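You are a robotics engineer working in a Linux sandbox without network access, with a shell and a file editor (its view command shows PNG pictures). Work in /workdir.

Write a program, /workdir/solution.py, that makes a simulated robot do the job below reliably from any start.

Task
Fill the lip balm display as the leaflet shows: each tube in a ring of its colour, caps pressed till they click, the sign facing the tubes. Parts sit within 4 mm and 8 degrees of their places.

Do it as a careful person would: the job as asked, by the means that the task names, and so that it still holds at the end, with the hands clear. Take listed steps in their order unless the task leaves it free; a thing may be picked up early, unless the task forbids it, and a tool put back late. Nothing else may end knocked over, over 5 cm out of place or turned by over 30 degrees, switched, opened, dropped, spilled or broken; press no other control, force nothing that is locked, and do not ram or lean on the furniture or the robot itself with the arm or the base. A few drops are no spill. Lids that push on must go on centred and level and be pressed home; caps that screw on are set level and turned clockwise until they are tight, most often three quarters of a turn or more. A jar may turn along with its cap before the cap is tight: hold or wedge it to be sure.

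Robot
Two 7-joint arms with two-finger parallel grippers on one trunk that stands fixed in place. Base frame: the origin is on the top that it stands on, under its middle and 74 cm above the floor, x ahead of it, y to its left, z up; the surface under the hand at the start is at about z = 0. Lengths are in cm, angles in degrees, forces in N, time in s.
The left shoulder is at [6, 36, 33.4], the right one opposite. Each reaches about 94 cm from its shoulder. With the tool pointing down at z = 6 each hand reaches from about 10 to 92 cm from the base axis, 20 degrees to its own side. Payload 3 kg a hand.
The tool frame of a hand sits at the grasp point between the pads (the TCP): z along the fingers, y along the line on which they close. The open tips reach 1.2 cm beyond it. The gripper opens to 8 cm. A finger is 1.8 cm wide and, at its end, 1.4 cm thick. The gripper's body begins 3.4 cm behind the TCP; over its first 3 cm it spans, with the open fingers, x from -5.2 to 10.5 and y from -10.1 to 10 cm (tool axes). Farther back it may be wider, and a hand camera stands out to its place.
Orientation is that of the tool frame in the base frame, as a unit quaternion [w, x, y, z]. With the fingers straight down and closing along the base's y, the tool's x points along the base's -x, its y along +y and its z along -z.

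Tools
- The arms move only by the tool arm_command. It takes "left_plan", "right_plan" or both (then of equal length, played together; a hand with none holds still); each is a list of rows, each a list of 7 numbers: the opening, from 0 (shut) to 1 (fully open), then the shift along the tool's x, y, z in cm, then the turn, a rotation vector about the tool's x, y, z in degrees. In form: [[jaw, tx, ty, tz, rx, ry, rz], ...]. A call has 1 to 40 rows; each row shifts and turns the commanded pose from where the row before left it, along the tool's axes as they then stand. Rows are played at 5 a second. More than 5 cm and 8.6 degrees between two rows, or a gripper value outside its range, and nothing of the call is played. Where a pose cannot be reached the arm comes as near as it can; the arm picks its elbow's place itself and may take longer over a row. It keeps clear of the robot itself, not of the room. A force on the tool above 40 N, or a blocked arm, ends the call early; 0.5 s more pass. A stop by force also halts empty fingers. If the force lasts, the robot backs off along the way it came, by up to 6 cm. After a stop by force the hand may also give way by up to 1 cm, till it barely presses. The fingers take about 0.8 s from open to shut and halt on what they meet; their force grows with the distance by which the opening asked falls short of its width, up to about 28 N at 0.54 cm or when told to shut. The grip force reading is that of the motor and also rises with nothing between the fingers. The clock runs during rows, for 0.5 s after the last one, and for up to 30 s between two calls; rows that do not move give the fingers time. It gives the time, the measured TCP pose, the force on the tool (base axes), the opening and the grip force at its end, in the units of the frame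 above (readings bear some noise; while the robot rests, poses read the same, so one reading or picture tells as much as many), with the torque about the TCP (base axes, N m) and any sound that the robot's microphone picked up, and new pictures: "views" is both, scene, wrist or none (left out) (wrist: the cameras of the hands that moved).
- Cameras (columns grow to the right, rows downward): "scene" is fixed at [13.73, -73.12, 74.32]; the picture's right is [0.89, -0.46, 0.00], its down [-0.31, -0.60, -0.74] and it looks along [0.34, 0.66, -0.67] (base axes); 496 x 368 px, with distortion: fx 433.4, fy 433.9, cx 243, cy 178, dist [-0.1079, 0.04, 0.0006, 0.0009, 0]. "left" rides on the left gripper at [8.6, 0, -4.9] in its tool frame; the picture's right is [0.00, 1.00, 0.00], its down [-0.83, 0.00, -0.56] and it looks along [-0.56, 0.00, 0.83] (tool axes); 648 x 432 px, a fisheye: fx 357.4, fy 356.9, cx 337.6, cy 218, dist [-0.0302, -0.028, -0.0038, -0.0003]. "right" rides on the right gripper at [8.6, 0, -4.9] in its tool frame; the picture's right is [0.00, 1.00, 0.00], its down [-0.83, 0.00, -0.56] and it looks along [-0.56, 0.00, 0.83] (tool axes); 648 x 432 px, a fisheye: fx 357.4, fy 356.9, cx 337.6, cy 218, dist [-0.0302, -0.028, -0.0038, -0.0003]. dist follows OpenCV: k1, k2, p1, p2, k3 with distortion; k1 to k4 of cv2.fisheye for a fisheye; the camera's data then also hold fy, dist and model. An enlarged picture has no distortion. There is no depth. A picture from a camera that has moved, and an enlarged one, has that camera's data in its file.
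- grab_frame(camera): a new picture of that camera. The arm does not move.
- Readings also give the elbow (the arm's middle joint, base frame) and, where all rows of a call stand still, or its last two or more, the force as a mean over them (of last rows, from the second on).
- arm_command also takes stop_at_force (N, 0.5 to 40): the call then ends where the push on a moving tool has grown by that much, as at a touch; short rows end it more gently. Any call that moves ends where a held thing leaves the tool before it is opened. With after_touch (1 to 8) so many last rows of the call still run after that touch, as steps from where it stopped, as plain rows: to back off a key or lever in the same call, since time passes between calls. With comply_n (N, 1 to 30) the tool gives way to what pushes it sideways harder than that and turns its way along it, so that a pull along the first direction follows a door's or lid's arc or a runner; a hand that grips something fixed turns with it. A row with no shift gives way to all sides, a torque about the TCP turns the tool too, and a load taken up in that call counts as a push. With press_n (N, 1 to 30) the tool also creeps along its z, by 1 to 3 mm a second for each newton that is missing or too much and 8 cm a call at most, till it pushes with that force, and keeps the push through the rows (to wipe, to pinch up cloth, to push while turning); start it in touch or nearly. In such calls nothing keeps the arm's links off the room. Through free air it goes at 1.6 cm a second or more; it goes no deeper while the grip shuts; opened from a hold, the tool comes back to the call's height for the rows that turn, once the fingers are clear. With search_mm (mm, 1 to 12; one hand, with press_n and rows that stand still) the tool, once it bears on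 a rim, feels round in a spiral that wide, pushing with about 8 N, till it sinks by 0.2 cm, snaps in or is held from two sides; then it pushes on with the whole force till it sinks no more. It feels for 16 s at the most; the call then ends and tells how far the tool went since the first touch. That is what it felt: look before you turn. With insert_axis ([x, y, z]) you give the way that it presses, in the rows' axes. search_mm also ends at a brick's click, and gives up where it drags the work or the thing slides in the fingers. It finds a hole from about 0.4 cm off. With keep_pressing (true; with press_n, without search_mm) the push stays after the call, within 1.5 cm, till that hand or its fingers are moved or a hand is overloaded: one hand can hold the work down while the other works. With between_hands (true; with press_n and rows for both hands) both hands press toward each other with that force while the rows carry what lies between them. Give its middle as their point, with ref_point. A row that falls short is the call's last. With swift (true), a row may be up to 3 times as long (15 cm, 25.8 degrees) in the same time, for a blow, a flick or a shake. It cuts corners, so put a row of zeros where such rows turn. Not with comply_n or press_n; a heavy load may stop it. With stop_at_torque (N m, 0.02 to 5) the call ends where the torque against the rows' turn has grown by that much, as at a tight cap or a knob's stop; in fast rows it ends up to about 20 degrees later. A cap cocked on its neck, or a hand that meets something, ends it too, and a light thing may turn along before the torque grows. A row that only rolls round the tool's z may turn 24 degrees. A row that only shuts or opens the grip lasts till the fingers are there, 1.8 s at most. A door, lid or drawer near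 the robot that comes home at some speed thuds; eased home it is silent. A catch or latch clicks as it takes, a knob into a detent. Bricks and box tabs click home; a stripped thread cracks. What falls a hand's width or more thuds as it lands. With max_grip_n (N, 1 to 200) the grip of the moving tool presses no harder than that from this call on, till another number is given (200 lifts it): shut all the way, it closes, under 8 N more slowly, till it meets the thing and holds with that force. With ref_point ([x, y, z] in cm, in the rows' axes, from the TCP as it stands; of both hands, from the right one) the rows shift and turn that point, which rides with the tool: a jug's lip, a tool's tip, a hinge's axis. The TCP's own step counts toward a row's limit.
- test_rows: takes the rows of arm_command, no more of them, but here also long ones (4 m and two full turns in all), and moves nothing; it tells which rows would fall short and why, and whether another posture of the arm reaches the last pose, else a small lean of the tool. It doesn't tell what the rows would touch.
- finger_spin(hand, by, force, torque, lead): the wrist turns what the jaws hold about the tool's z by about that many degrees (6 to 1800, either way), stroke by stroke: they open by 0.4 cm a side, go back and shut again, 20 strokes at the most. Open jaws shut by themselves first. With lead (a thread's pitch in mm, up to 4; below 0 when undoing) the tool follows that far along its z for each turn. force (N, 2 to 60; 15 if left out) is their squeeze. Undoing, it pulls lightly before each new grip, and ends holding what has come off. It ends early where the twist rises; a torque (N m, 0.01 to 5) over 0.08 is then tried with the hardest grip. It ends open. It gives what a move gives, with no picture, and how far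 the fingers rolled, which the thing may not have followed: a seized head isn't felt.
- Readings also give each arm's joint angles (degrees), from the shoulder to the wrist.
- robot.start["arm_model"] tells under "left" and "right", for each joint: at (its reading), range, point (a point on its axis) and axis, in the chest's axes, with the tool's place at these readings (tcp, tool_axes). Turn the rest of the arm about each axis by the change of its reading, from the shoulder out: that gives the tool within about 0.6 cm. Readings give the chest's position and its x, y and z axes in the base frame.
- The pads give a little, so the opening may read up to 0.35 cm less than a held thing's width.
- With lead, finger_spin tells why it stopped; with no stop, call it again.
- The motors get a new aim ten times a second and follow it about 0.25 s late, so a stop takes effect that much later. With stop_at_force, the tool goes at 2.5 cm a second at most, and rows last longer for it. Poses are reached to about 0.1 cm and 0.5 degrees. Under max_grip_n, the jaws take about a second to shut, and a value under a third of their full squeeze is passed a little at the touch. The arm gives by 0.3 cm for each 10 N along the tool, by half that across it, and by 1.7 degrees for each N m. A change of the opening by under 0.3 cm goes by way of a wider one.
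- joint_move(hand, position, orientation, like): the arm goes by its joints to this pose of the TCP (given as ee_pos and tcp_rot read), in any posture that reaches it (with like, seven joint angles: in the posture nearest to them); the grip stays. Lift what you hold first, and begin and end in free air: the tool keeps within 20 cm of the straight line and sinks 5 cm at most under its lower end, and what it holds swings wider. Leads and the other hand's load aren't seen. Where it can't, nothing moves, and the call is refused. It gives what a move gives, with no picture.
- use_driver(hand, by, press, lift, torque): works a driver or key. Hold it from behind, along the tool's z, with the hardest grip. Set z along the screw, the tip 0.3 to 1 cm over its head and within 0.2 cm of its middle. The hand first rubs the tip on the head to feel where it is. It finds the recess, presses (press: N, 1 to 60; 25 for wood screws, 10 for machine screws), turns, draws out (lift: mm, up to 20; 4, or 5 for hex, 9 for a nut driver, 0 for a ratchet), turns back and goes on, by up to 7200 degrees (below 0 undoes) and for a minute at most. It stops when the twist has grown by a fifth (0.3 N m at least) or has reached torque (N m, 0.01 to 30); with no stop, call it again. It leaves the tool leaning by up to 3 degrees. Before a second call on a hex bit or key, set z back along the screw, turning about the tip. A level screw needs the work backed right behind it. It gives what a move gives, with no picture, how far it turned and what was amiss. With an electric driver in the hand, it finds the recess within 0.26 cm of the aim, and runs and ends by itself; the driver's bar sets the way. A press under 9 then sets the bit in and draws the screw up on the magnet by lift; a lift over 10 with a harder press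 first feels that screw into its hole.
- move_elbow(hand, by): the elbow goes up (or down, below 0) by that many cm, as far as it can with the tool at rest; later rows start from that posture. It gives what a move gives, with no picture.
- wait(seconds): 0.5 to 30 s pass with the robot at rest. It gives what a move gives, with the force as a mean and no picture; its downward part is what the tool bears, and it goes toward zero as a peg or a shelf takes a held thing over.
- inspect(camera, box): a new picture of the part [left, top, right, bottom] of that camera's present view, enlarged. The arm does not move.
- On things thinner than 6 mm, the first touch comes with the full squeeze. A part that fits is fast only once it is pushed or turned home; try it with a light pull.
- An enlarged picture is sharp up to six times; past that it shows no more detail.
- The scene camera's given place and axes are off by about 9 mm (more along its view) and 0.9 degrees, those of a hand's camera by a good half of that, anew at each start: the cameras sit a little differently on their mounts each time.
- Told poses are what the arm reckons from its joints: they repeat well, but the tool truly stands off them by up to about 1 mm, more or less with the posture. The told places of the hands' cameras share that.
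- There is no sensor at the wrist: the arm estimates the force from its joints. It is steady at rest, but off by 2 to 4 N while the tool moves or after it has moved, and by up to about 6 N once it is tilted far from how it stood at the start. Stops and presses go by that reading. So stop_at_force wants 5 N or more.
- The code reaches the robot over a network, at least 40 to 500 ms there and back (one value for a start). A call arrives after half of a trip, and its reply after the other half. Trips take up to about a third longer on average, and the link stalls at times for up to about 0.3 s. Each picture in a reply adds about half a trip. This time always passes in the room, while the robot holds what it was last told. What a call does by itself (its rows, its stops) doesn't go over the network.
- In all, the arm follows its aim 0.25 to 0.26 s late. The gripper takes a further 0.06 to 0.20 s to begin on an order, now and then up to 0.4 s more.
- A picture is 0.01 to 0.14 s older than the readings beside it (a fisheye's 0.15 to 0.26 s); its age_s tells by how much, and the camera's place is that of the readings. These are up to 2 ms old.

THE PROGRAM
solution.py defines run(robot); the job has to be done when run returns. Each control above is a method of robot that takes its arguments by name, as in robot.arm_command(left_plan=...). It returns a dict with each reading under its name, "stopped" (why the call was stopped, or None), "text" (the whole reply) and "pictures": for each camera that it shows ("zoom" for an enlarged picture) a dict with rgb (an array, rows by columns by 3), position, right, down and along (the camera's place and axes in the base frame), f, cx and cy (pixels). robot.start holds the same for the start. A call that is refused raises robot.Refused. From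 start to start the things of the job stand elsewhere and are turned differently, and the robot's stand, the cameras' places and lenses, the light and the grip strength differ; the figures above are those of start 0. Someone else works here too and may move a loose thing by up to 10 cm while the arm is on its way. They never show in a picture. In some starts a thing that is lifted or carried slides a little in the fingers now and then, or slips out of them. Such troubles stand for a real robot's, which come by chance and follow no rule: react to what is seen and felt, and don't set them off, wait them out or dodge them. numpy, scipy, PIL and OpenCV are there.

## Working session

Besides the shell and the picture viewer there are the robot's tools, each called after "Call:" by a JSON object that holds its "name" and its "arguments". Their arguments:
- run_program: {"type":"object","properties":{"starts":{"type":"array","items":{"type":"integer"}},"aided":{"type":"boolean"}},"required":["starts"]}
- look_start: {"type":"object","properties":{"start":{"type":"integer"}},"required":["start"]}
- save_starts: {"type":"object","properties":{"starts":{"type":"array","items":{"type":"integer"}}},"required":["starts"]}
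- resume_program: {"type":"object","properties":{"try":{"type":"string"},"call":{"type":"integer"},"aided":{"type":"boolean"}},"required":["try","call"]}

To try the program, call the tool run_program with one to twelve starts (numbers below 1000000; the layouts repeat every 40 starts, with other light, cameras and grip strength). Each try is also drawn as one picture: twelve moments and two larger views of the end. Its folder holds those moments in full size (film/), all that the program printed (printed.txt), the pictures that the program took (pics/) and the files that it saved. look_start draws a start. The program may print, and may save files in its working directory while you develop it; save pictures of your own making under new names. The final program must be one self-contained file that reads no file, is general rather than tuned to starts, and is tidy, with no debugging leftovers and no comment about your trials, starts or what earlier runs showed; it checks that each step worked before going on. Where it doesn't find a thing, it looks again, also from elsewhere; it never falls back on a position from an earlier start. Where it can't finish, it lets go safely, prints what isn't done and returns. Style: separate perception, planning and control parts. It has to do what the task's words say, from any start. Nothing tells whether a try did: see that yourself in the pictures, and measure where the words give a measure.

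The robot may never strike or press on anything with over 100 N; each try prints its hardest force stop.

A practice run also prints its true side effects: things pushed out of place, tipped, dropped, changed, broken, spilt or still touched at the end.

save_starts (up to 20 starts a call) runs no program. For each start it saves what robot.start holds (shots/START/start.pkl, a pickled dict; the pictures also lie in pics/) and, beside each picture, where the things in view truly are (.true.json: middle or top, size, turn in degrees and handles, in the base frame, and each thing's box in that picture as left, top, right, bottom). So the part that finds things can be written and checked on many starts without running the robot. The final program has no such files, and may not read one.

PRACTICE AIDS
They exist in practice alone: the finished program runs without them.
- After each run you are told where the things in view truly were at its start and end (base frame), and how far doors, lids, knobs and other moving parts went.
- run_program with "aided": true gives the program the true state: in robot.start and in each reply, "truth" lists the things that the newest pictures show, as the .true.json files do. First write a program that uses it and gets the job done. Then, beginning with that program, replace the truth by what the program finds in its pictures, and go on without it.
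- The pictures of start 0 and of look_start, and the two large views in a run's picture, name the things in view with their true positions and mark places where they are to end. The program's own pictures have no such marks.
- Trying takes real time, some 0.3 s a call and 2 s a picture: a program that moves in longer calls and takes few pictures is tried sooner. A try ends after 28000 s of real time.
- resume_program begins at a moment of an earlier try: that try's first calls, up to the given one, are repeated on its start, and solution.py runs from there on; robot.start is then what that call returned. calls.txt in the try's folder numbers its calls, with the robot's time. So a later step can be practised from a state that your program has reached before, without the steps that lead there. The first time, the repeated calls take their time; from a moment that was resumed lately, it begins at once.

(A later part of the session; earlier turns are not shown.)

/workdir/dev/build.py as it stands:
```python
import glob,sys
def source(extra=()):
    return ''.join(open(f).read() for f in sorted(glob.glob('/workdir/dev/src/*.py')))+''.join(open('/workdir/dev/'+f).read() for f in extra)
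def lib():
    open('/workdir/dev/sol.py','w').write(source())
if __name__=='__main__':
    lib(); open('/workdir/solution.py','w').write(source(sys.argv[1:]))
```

Call:
{"name": "run_program", "arguments": {"starts": [223,226,228,229,231,232,234,235,236,239], "aided": true}}

```text
start 223: the program ran to its end; ended at 789 s after 508 calls; force stops 0; side effects: none; picture: runs/021_start223/film.png
truly, at the start (base frame, cm): display block middle [22.1, -12.4, 2.3], turned -91.0 degrees; orange lip balm middle [50.4, -20.8, 3.0], turned 100.0 degrees; purple lip balm middle [37.6, -27.3, 3.0], turned 147.0 degrees; purple lip balm middle [25.5, -26.7, 3.0], turned 27.0 degrees; orange lip balm middle [45.5, -26.3, 3.0], turned 133.0 degrees; green lip balm middle [20.9, -37.7, 3.0], turned 75.0 degrees; orange lip balm middle [50.5, -35.0, 3.0], turned -158.0 degrees; green lip balm middle [38.6, -33.0, 3.5], turned 135.0 degrees; lip balm sign middle [43.5, 18.5, 6.5], turned -90.0 degrees; lip balm cap middle [40.2, 30.2, 1.1], turned -86.0 degrees; lip balm cap middle [51.4, 20.2, 1.1], turned 127.0 degrees; lip balm cap middle [43.0, -12.8, 1.1], turned 171.0 degrees; lip balm cap middle [22.6, 18.9, 1.1], turned 31.0 degrees; lip balm cap middle [24.2, 1.2, 1.1], turned 61.0 degrees; lip balm cap middle [38.4, 11.7, 1.6], turned -32.0 degrees; lip balm cap middle [50.1, 15.4, 1.1], turned 67.0 degrees
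truly, at the end (base frame, cm): display block middle [22.1, -12.4, 2.3], turned -91.0 degrees; orange lip balm middle [23.1, -5.5, 6.0], turned 19.0 degrees; purple lip balm middle [23.1, -10.1, 6.0], turned 142.0 degrees; purple lip balm middle [23.0, -14.8, 6.0], turned 43.0 degrees; orange lip balm middle [23.0, -19.4, 6.0], turned 112.0 degrees; green lip balm middle [17.9, -17.0, 4.2], turned 55.0 degrees; orange lip balm middle [17.9, -12.4, 4.2], turned -8.0 degrees; green lip balm middle [18.0, -7.8, 4.2], turned 63.0 degrees; lip balm sign middle [27.7, -12.6, 9.0], turned -90.0 degrees; lip balm cap middle [18.0, -7.8, 6.9], turned -167.0 degrees; lip balm cap middle [23.1, -10.1, 8.7], turned 177.0 degrees; lip balm cap middle [23.1, -5.5, 8.7], turned 161.0 degrees; lip balm cap middle [17.9, -17.0, 6.9], turned -180.0 degrees; lip balm cap middle [23.0, -19.4, 8.7], turned 39.0 degrees; lip balm cap middle [17.9, -12.4, 6.9], turned -139.0 degrees; lip balm cap middle [23.0, -14.8, 8.7], turned 127.0 degrees
@302 the orange tube is no longer as it was seen
@508 undone []
@508 t 789.3 pics 124 calls 508

start 226: the program ran to its end; ended at 1184 s after 658 calls; force stops 1, the hardest at 51 N; side effects: none; picture: runs/021_start226/film.png
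truly, at the start (base frame, cm): display block middle [41.5, -6.3, 2.3], turned 67.0 degrees; orange lip balm middle [42.0, -28.1, 3.0], turned -85.0 degrees; purple lip balm middle [41.6, -41.8, 3.5], turned -74.0 degrees; purple lip balm middle [18.6, -13.2, 3.0], turned 23.0 degrees; orange lip balm middle [22.1, -23.8, 3.0], turned 68.0 degrees; green lip balm middle [51.0, -49.2, 3.0], turned -40.0 degrees; orange lip balm middle [38.5, -25.4, 3.0], turned 71.0 degrees; green lip balm middle [48.2, -26.3, 3.0], turned 31.0 degrees; lip balm sign middle [43.5, 18.2, 6.5], turned -92.0 degrees; lip balm cap middle [46.2, 17.2, 1.6], turned 149.0 degrees; lip balm cap middle [33.2, 27.2, 1.6], turned -124.0 degrees; lip balm cap middle [27.5, -20.8, 1.1], turned -120.0 degrees; lip balm cap middle [46.2, 25.3, 1.6], turned -91.0 degrees; lip balm cap middle [24.8, 25.5, 1.1], turned 10.0 degrees; lip balm cap middle [40.5, 21.2, 1.6], turned -174.0 degrees; lip balm cap middle [21.0, 9.1, 1.1], turned -95.0 degrees
truly, at the end (base frame, cm): display block middle [41.5, -6.3, 2.3], turned 67.0 degrees; orange lip balm middle [37.9, -12.2, 6.0], turned -109.0 degrees; purple lip balm middle [41.5, -3.8, 6.0], turned -27.0 degrees; purple lip balm middle [39.7, -8.0, 6.0], turned 50.0 degrees; orange lip balm middle [45.4, -7.8, 4.2], turned 140.0 degrees; green lip balm middle [43.6, -12.1, 4.2], turned -73.0 degrees; orange lip balm middle [43.3, 0.5, 6.0], turned 108.0 degrees; green lip balm middle [47.2, -3.7, 4.2], turned -22.0 degrees; lip balm sign middle [36.6, -4.1, 9.0], turned 67.0 degrees; lip balm cap middle [47.2, -3.7, 6.9], turned 178.0 degrees; lip balm cap middle [41.5, -3.8, 8.7], turned -148.0 degrees; lip balm cap middle [39.7, -8.0, 8.7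], turned -102.0 degrees; lip balm cap middle [45.4, -7.8, 6.9], turned -72.0 degrees; lip balm cap middle [43.6, -12.1, 6.9], turned -63.0 degrees; lip balm cap middle [43.3, 0.5, 8.7], turned -75.0 degrees; lip balm cap middle [37.9, -12.2, 8.7], turned -139.0 degrees
@251 the fingers missed the white cap
@261 the fingers missed the white cap
@273 the fingers missed the white cap
@287 the fingers missed the white cap
@307 the white cap is no longer as it was seen
@315 the right arm was stopped in row 2 (right hand): the force on the tool passed its limit at 51 N (the readings are from after the stop); the commanded pose is now the measured one
@658 undone []
@658 t 1183.5 pics 157 calls 658

start 228: the program ran to its end; ended at 889 s after 467 calls; force stops 0; side effects: none; picture: runs/021_start228/film.png
truly, at the start (base frame, cm): display block middle [39.9, -4.9, 2.3], turned 44.0 degrees; orange lip balm middle [22.4, -12.6, 3.0], turned 20.0 degrees; purple lip balm middle [50.4, -40.3, 3.0], turned -147.0 degrees; purple lip balm middle [30.5, -34.7, 3.5], turned 122.0 degrees; orange lip balm middle [48.1, -22.6, 3.0], turned 14.0 degrees; green lip balm middle [38.2, -36.6, 3.5], turned -4.0 degrees; orange lip balm middle [24.2, -5.6, 3.0], turned -73.0 degrees; green lip balm middle [45.0, -35.6, 3.5], turned -73.0 degrees; lip balm sign middle [43.5, 28.5, 6.5], turned -90.0 degrees; lip balm cap middle [51.4, 23.8, 1.1], turned 72.0 degrees; lip balm cap middle [23.6, -0.4, 1.1], turned 153.0 degrees; lip balm cap middle [19.0, 17.4, 1.1], turned 26.0 degrees; lip balm cap middle [21.9, 29.1, 1.1], turned -75.0 degrees; lip balm cap middle [37.3, 43.0, 1.1], turned 150.0 degrees; lip balm cap middle [23.3, 22.6, 1.1], turned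 164.0 degrees; lip balm cap middle [51.2, 31.9, 1.1], turned -105.0 degrees
truly, at the end (base frame, cm): display block middle [39.9, -4.9, 2.3], turned 44.0 degrees; orange lip balm middle [42.8, -7.9, 4.2], turned 94.0 degrees; purple lip balm middle [37.6, -5.8, 6.0], turned -72.0 degrees; purple lip balm middle [40.8, -2.6, 6.0], turned -174.0 degrees; orange lip balm middle [34.3, -9.0, 6.0], turned 49.0 degrees; green lip balm middle [46.0, -4.7, 4.2], turned 90.0 degrees; orange lip balm middle [44.1, 0.7, 6.0], turned -98.0 degrees; green lip balm middle [39.5, -11.1, 4.2], turned -169.0 degrees; lip balm sign middle [36.1, -1.0, 9.0], turned 44.0 degrees; lip balm cap middle [34.3, -9.0, 8.7], turned 136.0 degrees; lip balm cap middle [40.8, -2.6, 8.7], turned 127.0 degrees; lip balm cap middle [44.1, 0.7, 8.7], turned -9.0 degrees; lip balm cap middle [46.0, -4.7, 6.9], turned -50.0 degrees; lip balm cap middle [39.5, -11.1, 6.9], turned -176.0 degrees; lip balm cap middle [42.8, -7.9, 6.9], turned 78.0 degrees; lip balm cap middle [37.6, -5.8, 8.7], turned -50.0 degrees
@467 undone []
@467 t 888.7 pics 113 calls 467

start 229: the program ran to its end; ended at 1553 s after 836 calls; force stops 0; side effects: none; picture: runs/021_start229/film.png
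truly, at the start (base frame, cm): display block middle [35.1, -4.9, 2.3], turned -99.0 degrees; orange lip balm middle [42.5, -42.8, 3.5], turned -73.0 degrees; purple lip balm middle [30.8, -19.5, 3.0], turned -176.0 degrees; purple lip balm middle [31.7, -24.3, 3.0], turned 14.0 degrees; orange lip balm middle [41.5, -22.8, 3.0], turned 38.0 degrees; green lip balm middle [48.8, -27.0, 3.0], turned -60.0 degrees; orange lip balm middle [31.0, -43.3, 3.5], turned 51.0 degrees; green lip balm middle [23.8, -20.1, 3.0], turned -143.0 degrees; lip balm sign middle [43.5, 23.5, 6.5], turned -90.0 degrees; lip balm cap middle [37.2, 31.3, 1.6], turned 177.0 degrees; lip balm cap middle [50.1, 24.7, 1.1], turned -81.0 degrees; lip balm cap middle [24.2, -2.9, 1.1], turned 166.0 degrees; lip balm cap middle [51.0, 14.9, 1.1], turned 28.0 degrees; lip balm cap middle [31.6, 35.5, 1.1], turned -146.0 degrees; lip balm cap middle [23.9, 1.5, 1.1], turned -10.0 degrees; display leaflet middle [63.2, -24.0, 13.3], turned -91.0 degrees
truly, at the end (base frame, cm): display block middle [35.1, -4.9, 2.3], turned -99.0 degrees; orange lip balm middle [35.0, -11.9, 6.0], turned -23.0 degrees; purple lip balm middle [36.4, -2.9, 6.0], turned -164.0 degrees; purple lip balm middle [35.7, -7.4, 6.0], turned 25.0 degrees; orange lip balm middle [37.2, 1.7, 6.0], turned 49.0 degrees; green lip balm middle [31.7, 0.3, 4.2], turned 81.0 degrees; orange lip balm middle [30.9, -4.3, 4.2], turned -118.0 degrees; green lip balm middle [30.3, -8.8, 4.2], turned 148.0 degrees; lip balm sign middle [40.2, -5.7, 9.0], turned -99.0 degrees; lip balm cap middle [35.0, -11.9, 8.7], turned 118.0 degrees; lip balm cap middle [50.1, 24.7, 1.1], turned -81.0 degrees; lip balm cap middle [30.9, -4.3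, 6.9], turned 179.0 degrees; lip balm cap middle [36.4, -2.9, 8.7], turned 107.0 degrees; lip balm cap middle [37.2, 1.7, 8.7], turned -31.0 degrees; lip balm cap middle [31.7, 0.3, 6.9], turned -74.0 degrees; lip balm cap middle [35.7, -7.4, 8.7], turned 30.0 degrees
@356 the white cap is no longer as it was seen
@415 no white cap is in sight and in reach
@455 no white cap is in sight and in reach
@490 no white cap is in sight and in reach
@526 no white cap is in sight and in reach
@565 no white cap is in sight and in reach
@600 no white cap is in sight and in reach
@635 no white cap is in sight and in reach
@673 no white cap is in sight and in reach
@712 no white cap is in sight and in reach
@747 no white cap is in sight and in reach
@836 undone [('cap', 6)]
@836 t 1552.5 pics 263 calls 836

start 231: the program ran to its end; ended at 838 s after 469 calls; force stops 0; side effects: none; picture: runs/021_start231/film.png
truly, at the start (base frame, cm): display block middle [34.2, -0.2, 2.3], turned -86.0 degrees; orange lip balm middle [52.0, -2.4, 3.0], turned -123.0 degrees; purple lip balm middle [21.8, -26.6, 3.0], turned -10.0 degrees; purple lip balm middle [43.0, -14.5, 3.0], turned 113.0 degrees; orange lip balm middle [49.9, -30.1, 3.0], turned 61.0 degrees; green lip balm middle [18.2, -13.4, 3.0], turned 156.0 degrees; orange lip balm middle [33.1, -39.7, 3.5], turned -151.0 degrees; green lip balm middle [26.9, -40.4, 3.5], turned -14.0 degrees; lip balm sign middle [41.7, 30.2, 6.5], turned -92.0 degrees; lip balm cap middle [36.3, 37.8, 1.6], turned 84.0 degrees; lip balm cap middle [51.8, 15.0, 1.1], turned -22.0 degrees; lip balm cap middle [15.0, 17.7, 1.1], turned -113.0 degrees; lip balm cap middle [23.2, 14.9, 1.1], turned -9.0 degrees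; lip balm cap middle [50.6, 33.8, 1.1], turned -111.0 degrees; lip balm cap middle [47.3, 13.8, 1.1], turned 171.0 degrees; lip balm cap middle [35.7, 22.5, 1.6], turned 135.0 degrees
truly, at the end (base frame, cm): display block middle [34.2, -0.2, 2.3], turned -85.0 degrees; orange lip balm middle [34.7, 6.7, 6.0], turned -31.0 degrees; purple lip balm middle [35.5, -2.4, 6.0], turned -16.0 degrees; purple lip balm middle [35.1, 2.2, 6.0], turned 118.0 degrees; orange lip balm middle [35.8, -7.1, 6.0], turned 114.0 degrees; green lip balm middle [29.7, 4.0, 4.2], turned 110.0 degrees; orange lip balm middle [30.1, -0.6, 4.2], turned 34.0 degrees; green lip balm middle [30.4, -5.2, 4.2], turned -176.0 degrees; lip balm sign middle [39.9, 0.3, 9.0], turned -85.0 degrees; lip balm cap middle [30.4, -5.2, 6.9], turned -11.0 degrees; lip balm cap middle [35.1, 2.2, 8.7], turned -7.0 degrees; lip balm cap middle [30.1, -0.6, 6.9], turned 153.0 degrees; lip balm cap middle [35.8, -7.1, 8.7], turned -44.0 degrees; lip balm cap middle [35.5, -2.4, 8.7], turned -56.0 degrees; lip balm cap middle [34.7, 6.7, 8.7], turned -146.0 degrees; lip balm cap middle [29.7, 4.0, 6.9], turned 169.0 degrees
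@469 undone []
@469 t 837.7 pics 113 calls 469

start 232: the program ran to its end; ended at 818 s after 477 calls; force stops 0; side effects: none; picture: runs/021_start232/film.png
truly, at the start (base frame, cm): display block middle [33.6, -2.6, 2.3], turned -23.0 degrees; orange lip balm middle [37.8, -23.5, 3.0], turned -147.0 degrees; purple lip balm middle [51.0, -28.6, 3.0], turned 126.0 degrees; purple lip balm middle [47.6, -17.7, 3.0], turned -23.0 degrees; orange lip balm middle [39.3, -52.2, 3.0], turned -168.0 degrees; green lip balm middle [46.9, -26.5, 3.0], turned 4.0 degrees; orange lip balm middle [38.8, -37.6, 3.5], turned 81.0 degrees; green lip balm middle [22.9, -36.2, 3.0], turned -62.0 degrees; lip balm sign middle [43.5, 20.5, 6.5], turned -90.0 degrees; lip balm cap middle [50.5, 11.1, 1.1], turned -61.0 degrees; lip balm cap middle [40.3, 29.1, 1.6], turned -161.0 degrees; lip balm cap middle [24.7, 17.0, 1.1], turned 91.0 degrees; lip balm cap middle [36.3, -18.3, 1.1], turned 110.0 degrees; lip balm cap middle [37.7, 24.5, 1.6], turned -63.0 degrees; lip balm cap middle [22.2, 11.6, 1.1], turned -33.0 degrees; lip balm cap middle [38.4, 15.4, 1.6], turned 44.0 degrees
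truly, at the end (base frame, cm): display block middle [33.6, -2.6, 2.3], turned -23.0 degrees; orange lip balm middle [27.7, 1.0, 6.0], turned -139.0 degrees; purple lip balm middle [36.2, -2.6, 6.0], turned -137.0 degrees; purple lip balm middle [31.9, -0.8, 6.0], turned 43.0 degrees; orange lip balm middle [40.4, -4.4, 6.0], turned -72.0 degrees; green lip balm middle [27.8, -4.8, 4.2], turned 21.0 degrees; orange lip balm middle [32.0, -6.5, 4.2], turned 117.0 degrees; green lip balm middle [36.3, -8.3, 4.2], turned 156.0 degrees; lip balm sign middle [35.8, 2.5, 9.0], turned -23.0 degrees; lip balm cap middle [27.7, 1.0, 8.7], turned -105.0 degrees; lip balm cap middle [32.0, -6.5, 6.9], turned -138.0 degrees; lip balm cap middle [36.3, -8.3, 6.9], turned -23.0 degrees; lip balm cap middle [31.9, -0.8, 8.7], turned 147.0 degrees; lip balm cap middle [40.4, -4.4, 8.7], turned 57.0 degrees; lip balm cap middle [36.2, -2.6, 8.7], turned -86.0 degrees; lip balm cap middle [27.8, -4.8, 6.9], turned 122.0 degrees
@327 the left arm fell short
@477 undone []
@477 t 818.0 pics 116 calls 477

start 234: the program ran to its end; ended at 900 s after 474 calls; force stops 0; side effects: none; picture: runs/021_start234/film.png
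truly, at the start (base frame, cm): display block middle [34.1, 5.3, 2.3], turned 84.0 degrees; orange lip balm middle [42.2, -24.1, 3.5], turned -58.0 degrees; purple lip balm middle [23.5, -7.4, 3.0], turned -128.0 degrees; purple lip balm middle [31.5, -24.6, 3.5], turned 125.0 degrees; orange lip balm middle [46.0, -7.9, 3.0], turned -51.0 degrees; green lip balm middle [50.7, -17.7, 3.0], turned 40.0 degrees; orange lip balm middle [42.3, -28.7, 3.5], turned 61.0 degrees; green lip balm middle [46.6, -3.7, 3.0], turned -89.0 degrees; lip balm sign middle [40.3, 41.9, 6.5], turned -95.0 degrees; lip balm cap middle [45.8, 17.7, 1.1], turned -54.0 degrees; lip balm cap middle [21.7, 15.6, 1.1], turned -163.0 degrees; lip balm cap middle [32.7, 34.7, 1.6], turned 101.0 degrees; lip balm cap middle [50.0, 20.9, 1.1], turned 18.0 degrees; lip balm cap middle [52.4, 31.0, 1.1], turned -130.0 degrees; lip balm cap middle [45.9, 13.1, 1.1], turned -78.0 degrees; lip balm cap middle [24.1, 22.0, 1.1], turned -82.0 degrees
truly, at the end (base frame, cm): display block middle [34.1, 5.3, 2.3], turned 84.0 degrees; orange lip balm middle [33.9, 12.2, 6.0], turned -15.0 degrees; purple lip balm middle [32.9, 3.1, 6.0], turned -115.0 degrees; purple lip balm middle [33.3, 7.7, 6.0], turned 149.0 degrees; orange lip balm middle [32.4, -1.4, 6.0], turned -56.0 degrees; green lip balm middle [37.8, 0.3, 4.2], turned 14.0 degrees; orange lip balm middle [38.3, 4.9, 4.2], turned 165.0 degrees; green lip balm middle [38.8, 9.4, 4.2], turned 175.0 degrees; lip balm sign middle [28.4, 5.8, 9.0], turned 84.0 degrees; lip balm cap middle [33.3, 7.7, 8.7], turned -140.0 degrees; lip balm cap middle [37.8, 0.3, 6.9], turned -129.0 degrees; lip balm cap middle [38.8, 9.4, 6.9], turned -125.0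 degrees; lip balm cap middle [32.4, -1.4, 8.7], turned 12.0 degrees; lip balm cap middle [32.9, 3.1, 8.7], turned 154.0 degrees; lip balm cap middle [33.9, 12.2, 8.7], turned -124.0 degrees; lip balm cap middle [38.3, 4.9, 6.9], turned -98.0 degrees
@227 the white cap is no longer as it was seen
@474 undone []
@474 t 899.7 pics 117 calls 474

start 235: the program ran to its end; ended at 777 s after 478 calls; force stops 0; side effects: none; picture: runs/021_start235/film.png
truly, at the start (base frame, cm): display block middle [40.9, -9.9, 2.3], turned -180.0 degrees; orange lip balm middle [28.3, -34.5, 3.5], turned 90.0 degrees; purple lip balm middle [49.7, -51.7, 3.0], turned 70.0 degrees; purple lip balm middle [49.9, -22.3, 3.0], turned -116.0 degrees; orange lip balm middle [25.2, -25.9, 3.0], turned -139.0 degrees; green lip balm middle [42.8, -51.7, 3.0], turned 164.0 degrees; orange lip balm middle [42.3, -20.8, 3.0], turned -118.0 degrees; green lip balm middle [21.9, -34.8, 3.0], turned -26.0 degrees; lip balm sign middle [43.6, 20.1, 6.5], turned -93.0 degrees; lip balm cap middle [39.5, 11.8, 1.6], turned 16.0 degrees; lip balm cap middle [19.6, -19.1, 1.1], turned -133.0 degrees; lip balm cap middle [27.1, 2.1, 1.1], turned 133.0 degrees; lip balm cap middle [18.1, 11.1, 1.1], turned -122.0 degrees; lip balm cap middle [54.8, -4.9, 1.1], turned -25.0 degrees; lip balm cap middle [43.9, 5.2, 1.1], turned -102.0 degrees; lip balm cap middle [18.2, 18.1, 1.1], turned 82.0 degrees
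truly, at the end (base frame, cm): display block middle [40.9, -9.9, 2.3], turned -180.0 degrees; orange lip balm middle [40.8, -5.7, 4.2], turned 129.0 degrees; purple lip balm middle [43.2, -10.9, 6.0], turned 90.0 degrees; purple lip balm middle [38.6, -10.9, 6.0], turned 131.0 degrees; orange lip balm middle [34.0, -11.0, 6.0], turned -160.0 degrees; green lip balm middle [45.5, -5.7, 4.2], turned -125.0 degrees; orange lip balm middle [47.8, -10.8, 6.0], turned -108.0 degrees; green lip balm middle [36.3, -5.7, 4.2], turned 44.0 degrees; lip balm sign middle [40.9, -15.5, 9.0], turned -180.0 degrees; lip balm cap middle [40.8, -5.7, 6.9], turned -104.0 degrees; lip balm cap middle [34.0, -11.0, 8.7], turned -153.0 degrees; lip balm cap middle [43.2, -10.9, 8.7], turned 72.0 degrees; lip balm cap middle [38.6, -10.9, 8.7], turned 157.0 degrees; lip balm cap middle [36.3, -5.7, 6.9], turned -5.0 degrees; lip balm cap middle [47.8, -10.8, 8.7], turned -111.0 degrees; lip balm cap middle [45.5, -5.7, 6.9], turned 138.0 degrees
@478 undone []
@478 t 776.7 pics 114 calls 478

start 236: the program ran to its end; ended at 907 s after 493 calls; force stops 0; side effects: none; picture: runs/021_start236/film.png
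truly, at the start (base frame, cm): display block middle [35.8, 0.3, 2.3], turned 84.0 degrees; orange lip balm middle [45.4, -18.6, 3.0], turned -77.0 degrees; purple lip balm middle [24.2, -21.9, 3.0], turned 13.0 degrees; purple lip balm middle [51.1, -35.0, 3.0], turned 138.0 degrees; orange lip balm middle [51.1, -10.8, 3.0], turned -116.0 degrees; green lip balm middle [24.4, -7.3, 3.0], turned 145.0 degrees; orange lip balm middle [38.7, -16.9, 3.0], turned -47.0 degrees; green lip balm middle [32.9, -39.0, 3.5], turned 90.0 degrees; lip balm sign middle [43.5, 28.5, 6.5], turned -90.0 degrees; lip balm cap middle [51.1, 29.6, 1.1], turned 110.0 degrees; lip balm cap middle [29.7, 26.2, 1.6], turned -102.0 degrees; lip balm cap middle [29.0, 40.2, 1.1], turned 32.0 degrees; lip balm cap middle [37.6, 15.5, 1.1], turned 7.0 degrees; lip balm cap middle [51.4, 15.5, 1.1], turned -41.0 degrees; lip balm cap middle [23.0, 30.3, 1.1], turned 122.0 degrees; lip balm cap middle [23.0, 10.6, 1.1], turned 111.0 degrees
truly, at the end (base frame, cm): display block middle [35.8, 0.3, 2.3], turned 84.0 degrees; orange lip balm middle [40.0, -0.2, 4.2], turned 17.0 degrees; purple lip balm middle [35.1, 2.6, 6.0], turned 37.0 degrees; purple lip balm middle [34.5, -1.9, 6.0], turned -148.0 degrees; orange lip balm middle [34.1, -6.5, 6.0], turned 158.0 degrees; green lip balm middle [39.5, -4.8, 4.2], turned 169.0 degrees; orange lip balm middle [35.6, 7.3, 6.0], turned -33.0 degrees; green lip balm middle [40.5, 4.4, 4.2], turned 94.0 degrees; lip balm sign middle [30.3, 0.9, 9.0], turned 84.0 degrees; lip balm cap middle [34.5, -1.9, 8.7], turned 174.0 degrees; lip balm cap middle [39.5, -4.8, 6.9], turned -108.0 degrees; lip balm cap middle [40.5, 4.4, 6.9], turned -14.0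 degrees; lip balm cap middle [35.6, 7.3, 8.7], turned 11.0 degrees; lip balm cap middle [34.1, -6.5, 8.7], turned -137.0 degrees; lip balm cap middle [40.0, -0.2, 6.9], turned 136.0 degrees; lip balm cap middle [35.1, 2.6, 8.7], turned 75.0 degrees
@414 the white cap is no longer as it was seen
@493 undone []
@493 t 906.5 pics 120 calls 493

start 239: the program ran to its end; ended at 884 s after 500 calls; force stops 0; side effects: none; picture: runs/021_start239/film.png
truly, at the start (base frame, cm): display block middle [40.3, -11.5, 2.3], turned 178.0 degrees; orange lip balm middle [44.1, -41.9, 3.5], turned 114.0 degrees; purple lip balm middle [49.8, -33.7, 3.0], turned -98.0 degrees; purple lip balm middle [22.1, -26.2, 3.0], turned -160.0 degrees; orange lip balm middle [24.2, -31.2, 3.0], turned -9.0 degrees; green lip balm middle [17.1, -25.0, 3.0], turned 97.0 degrees; orange lip balm middle [23.6, -13.2, 3.0], turned -19.0 degrees; green lip balm middle [37.0, -47.2, 3.0], turned -59.0 degrees; lip balm sign middle [43.5, 23.5, 6.5], turned -90.0 degrees; lip balm cap middle [28.7, 36.1, 1.1], turned 93.0 degrees; lip balm cap middle [40.4, 10.4, 1.1], turned -53.0 degrees; lip balm cap middle [26.8, 11.1, 1.1], turned -133.0 degrees; lip balm cap middle [22.4, 17.2, 1.1], turned 150.0 degrees; lip balm cap middle [36.4, 15.7, 1.6], turned -178.0 degrees; lip balm cap middle [40.0, 30.6, 1.6], turned -22.0 degrees; lip balm cap middle [22.6, 25.7, 1.1], turned -67.0 degrees
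truly, at the end (base frame, cm): display block middle [40.3, -11.5, 2.3], turned 178.0 degrees; orange lip balm middle [33.4, -12.3, 6.0], turned 113.0 degrees; purple lip balm middle [42.6, -12.5, 6.0], turned -80.0 degrees; purple lip balm middle [38.0, -12.4, 6.0], turned -81.0 degrees; orange lip balm middle [40.5, -7.3, 4.2], turned 49.0 degrees; green lip balm middle [35.9, -7.1, 4.2], turned 166.0 degrees; orange lip balm middle [47.2, -12.6, 6.0], turned -20.0 degrees; green lip balm middle [45.0, -7.4, 4.2], turned 9.0 degrees; lip balm sign middle [40.1, -17.1, 9.0], turned 178.0 degrees; lip balm cap middle [40.5, -7.3, 6.9], turned 92.0 degrees; lip balm cap middle [47.2, -12.6, 8.7], turned -74.0 degrees; lip balm cap middle [42.6, -12.5, 8.7], turned 155.0 degrees; lip balm cap middle [38.0, -12.4, 8.7], turned 38.0 degrees; lip balm cap middle [33.4, -12.3, 8.7], turned 61.0 degrees; lip balm cap middle [35.9, -7.1, 6.9], turned -4.0 degrees; lip balm cap middle [45.0, -7.4, 6.9], turned -138.0 degrees
@180 the white cap is no longer as it was seen
@500 undone []
@500 t 883.8 pics 119 calls 500
```

```bash
cd /workdir/dev; ls; wc -l src/*; ls runs | tail -30; ls /workdir
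```

```text
a.txt
b.txt
ba.py
base.py
build.py
cal_c.npy
cal_cz.npy
cam.py
e1.py
e2.py
e3.py
e4.py
e5.py
e6.py
e7.py
e8.py
ed.py
ends0.pkl
lay0.png
lay1.png
lg
m0.png
m1.png
meas.py
meas2.py
plan0.pkl
plan20.pkl
plan9.pkl
plot.py
pol0.pkl
rec.py
rp.py
sheet.py
sol.py
src
stat.py
t.py
t1.py
t2.py
t3.py
t4.py
t5.py
t6.py
t7.py
t8.py
t89.py
tcal.py
tdiag.py
tend2.py
tend3.py
tend4.py
tend5.py
tends.py
thol.py
tlean.py
tload.py
tlook.py
tmp1.py
tplan.py
truth.py
tseat.py
tshow.py
tsign.py
tstock.py
tsurvey.py
v.png
v2.png
x1.py
x2.py
    16 src/0_head.py
   403 src/1_geometry.py
   653 src/2_perception.py
   584 src/3_planning.py
   714 src/4_control.py
  2370 total
dev
pics
runs
shots
solution.py
start0ls: cannot access 'runs': No such file or directory
```

```bash
cd /workdir/dev; cat rp.py; cat lg; cat t6.py
```

```text
import build; build.lib()
import sol
from sol import *
import pickle,time,sys,glob,re
np.set_printoptions(precision=2, suppress=True, linewidth=200)
def q2R(q): return Rotation.from_quat([*q[1:],q[0]]).as_matrix()
def unplain(o):
    if isinstance(o,tuple) and o and isinstance(o[0],str) and o[0]=='@':
        import dataclasses
        c=getattr(sol,o[1]); names={f.name for f in dataclasses.fields(c)}
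        return c(**{k:unplain(v) for k,v in o[2].items() if k in names})
    if isinstance(o,dict): return {k:unplain(v) for k,v in o.items()}
    if isinstance(o,list): return [unplain(v) for v in o]
    return o
def pic(d,n,cams=None):
    r=pickle.load(open(f'/workdir/runs/{d}/p{n:03d}.pkl','rb')); st=unplain(r['state']); h=r['kw']['camera']
    v=View(list(r['pictures'].values())[0],(cams or st['cams'])[h],np.array(r[h+'_ee_pos']),q2R(r[h+'_tcp_rot']),r[h+'_finger_gap'])
    v.truth=r['truth']; v.scene=st['scene']; v.load=st['loads'][h]; v.hand=h; v.state=st; v.r=r
    return v
def overlay(v,pts,col=(255,0,0),im=None,r=1):
    im=v.picture['rgb'].copy() if im is None else im
    for p in v.project(pts): cv2.circle(im,tuple((p*16).astype(int).tolist()),int(16*r),col,-1,cv2.LINE_AA,4)
    return im
def bright(im,top=235):
    return np.clip(im.astype(np.float32)*top/np.percentile(im,99.5),0,255).astype(np.uint8)
def sheet(ims,cols,h=400,name='v.png'):
    ims=[cv2.resize(i,(int(i.shape[1]*h/i.shape[0]),h),interpolation=cv2.INTER_AREA) for i in ims]
    rows=[np.hstack(ims[i:i+cols]) for i in range(0,len(ims),cols)]; w=max(r.shape[1] for r in rows)
    cv2.imwrite('/workdir/dev/'+name,np.vstack([np.pad(r,((0,0),(0,w-r.shape[1]),(0,0))) for r in rows])[...,::-1])
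def true_part(v,near,kind):
    c=[t for t in v.truth if 'balm' in t['name'] and 'sign' not in t['name'] and ('cap' in t['name'])==(kind=='cap')]
    return min(c,key=lambda t:norms(np.array(t['centre'])-near))
def arms_of(d):
    st=pickle.load(open(f'/workdir/runs/{d}/start.pkl','rb'))
    return [Arm(h,st['arm_model'][h],np.array(st['chest position'])) for h in HANDS]
def survey_of(d,n0=0,n=25):
    s=pic(d,n).state; return [pic(d,k,s['cams']) for k in range(n0,n0+12)], s['scene']
def draw(sc,V):
    P=Grid.plane(0.); im=np.zeros(Grid.SHAPE+(3,)); n=np.zeros(Grid.SHAPE)
    for v in V:
        m=v.sample(v.open_to([]),P)*np.exp(-np.linalg.norm(P-v.eye,axis=-1)/2+20); im+=v.sample(v.picture['rgb'].astype(np.float32),P)*m[...,None]; n+=m
    im=bright(im/(n[...,None]+1e-30))
    for k,g in enumerate(sc.clutter.gaps): im[(g<0)&(ndimage.maximum_filter(g,3)>0)]=[(0,0,255),(0,255,255),(0,255,0),(255,255,0),(255,0,0)][k]
    for s in sc.solids():
        d=s.distance(P+.6*UP); im[(d<0)&(d>-.3)]=(255,0,255)
    return np.ascontiguousarray(im[::-1,::-1])
#!/bin/bash
# lg run a b [width] [all]
f=/workdir/runs/$1/log.txt
if [ -z "$5" ]; then grep -v '^  #[0-9]* t[0-9]' $f; else cat $f; fi | awk -v a=$2 -v b=$3 '/^[a-z_]+ @[0-9]+|^  #[0-9]+/{match($0,/[@#][0-9]+/); k=substr($0,RSTART+1,RLENGTH-1)+0} k>=a && k<=b' | cut -c1-${4:-200}
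from rp import *
for arg in sys.argv[1:]:
    d,n=arg.split(':'); n=int(n)
    arms=arms_of(d); sc=pic(d,n).scene; pl=Planner(arms,sc)
    print([(t.centre,t.half,round(heading(t.axes[:,0]))) for t in sc.trays], sc.sign and sc.sign.centre)
    for p in sc.loose:
        t0=time.time(); tr=pl.transfers([p],sc.seat('cap',6),6,lambda t:False)
        print(d,p.name,p.centre,p.axis,f'{time.time()-t0:.0f}s',len(tr))
        for t in tr[:4]:
            g=t.grasp; lo=pl.lookout(g); b=in_hand(p,g.pose.at,g.pose.axes).centre
            a=min(arms,key=lambda a:norms(a.shoulder-p.centre)); o=g.pose.at-a.shoulder
            print('   ',g.arm.name,f'r{np.hypot(*o[:2]):.1f} off{wrap(2*(g.pose.yaw-heading(o)))/2:.0f} p{g.pose.pitch} z{g.pose.at[2]:.1f} gap{g.gap:.1f} c{t.cost:.1f}',b,g.entry,t.seats,lo is not None, pl.route(g.arm,g.arm.aside(),lo or g.above,3.,None) is not None, pl.route(g.arm,g.above,t.goal.shifted(4*UP),3.,None) is not None)
```

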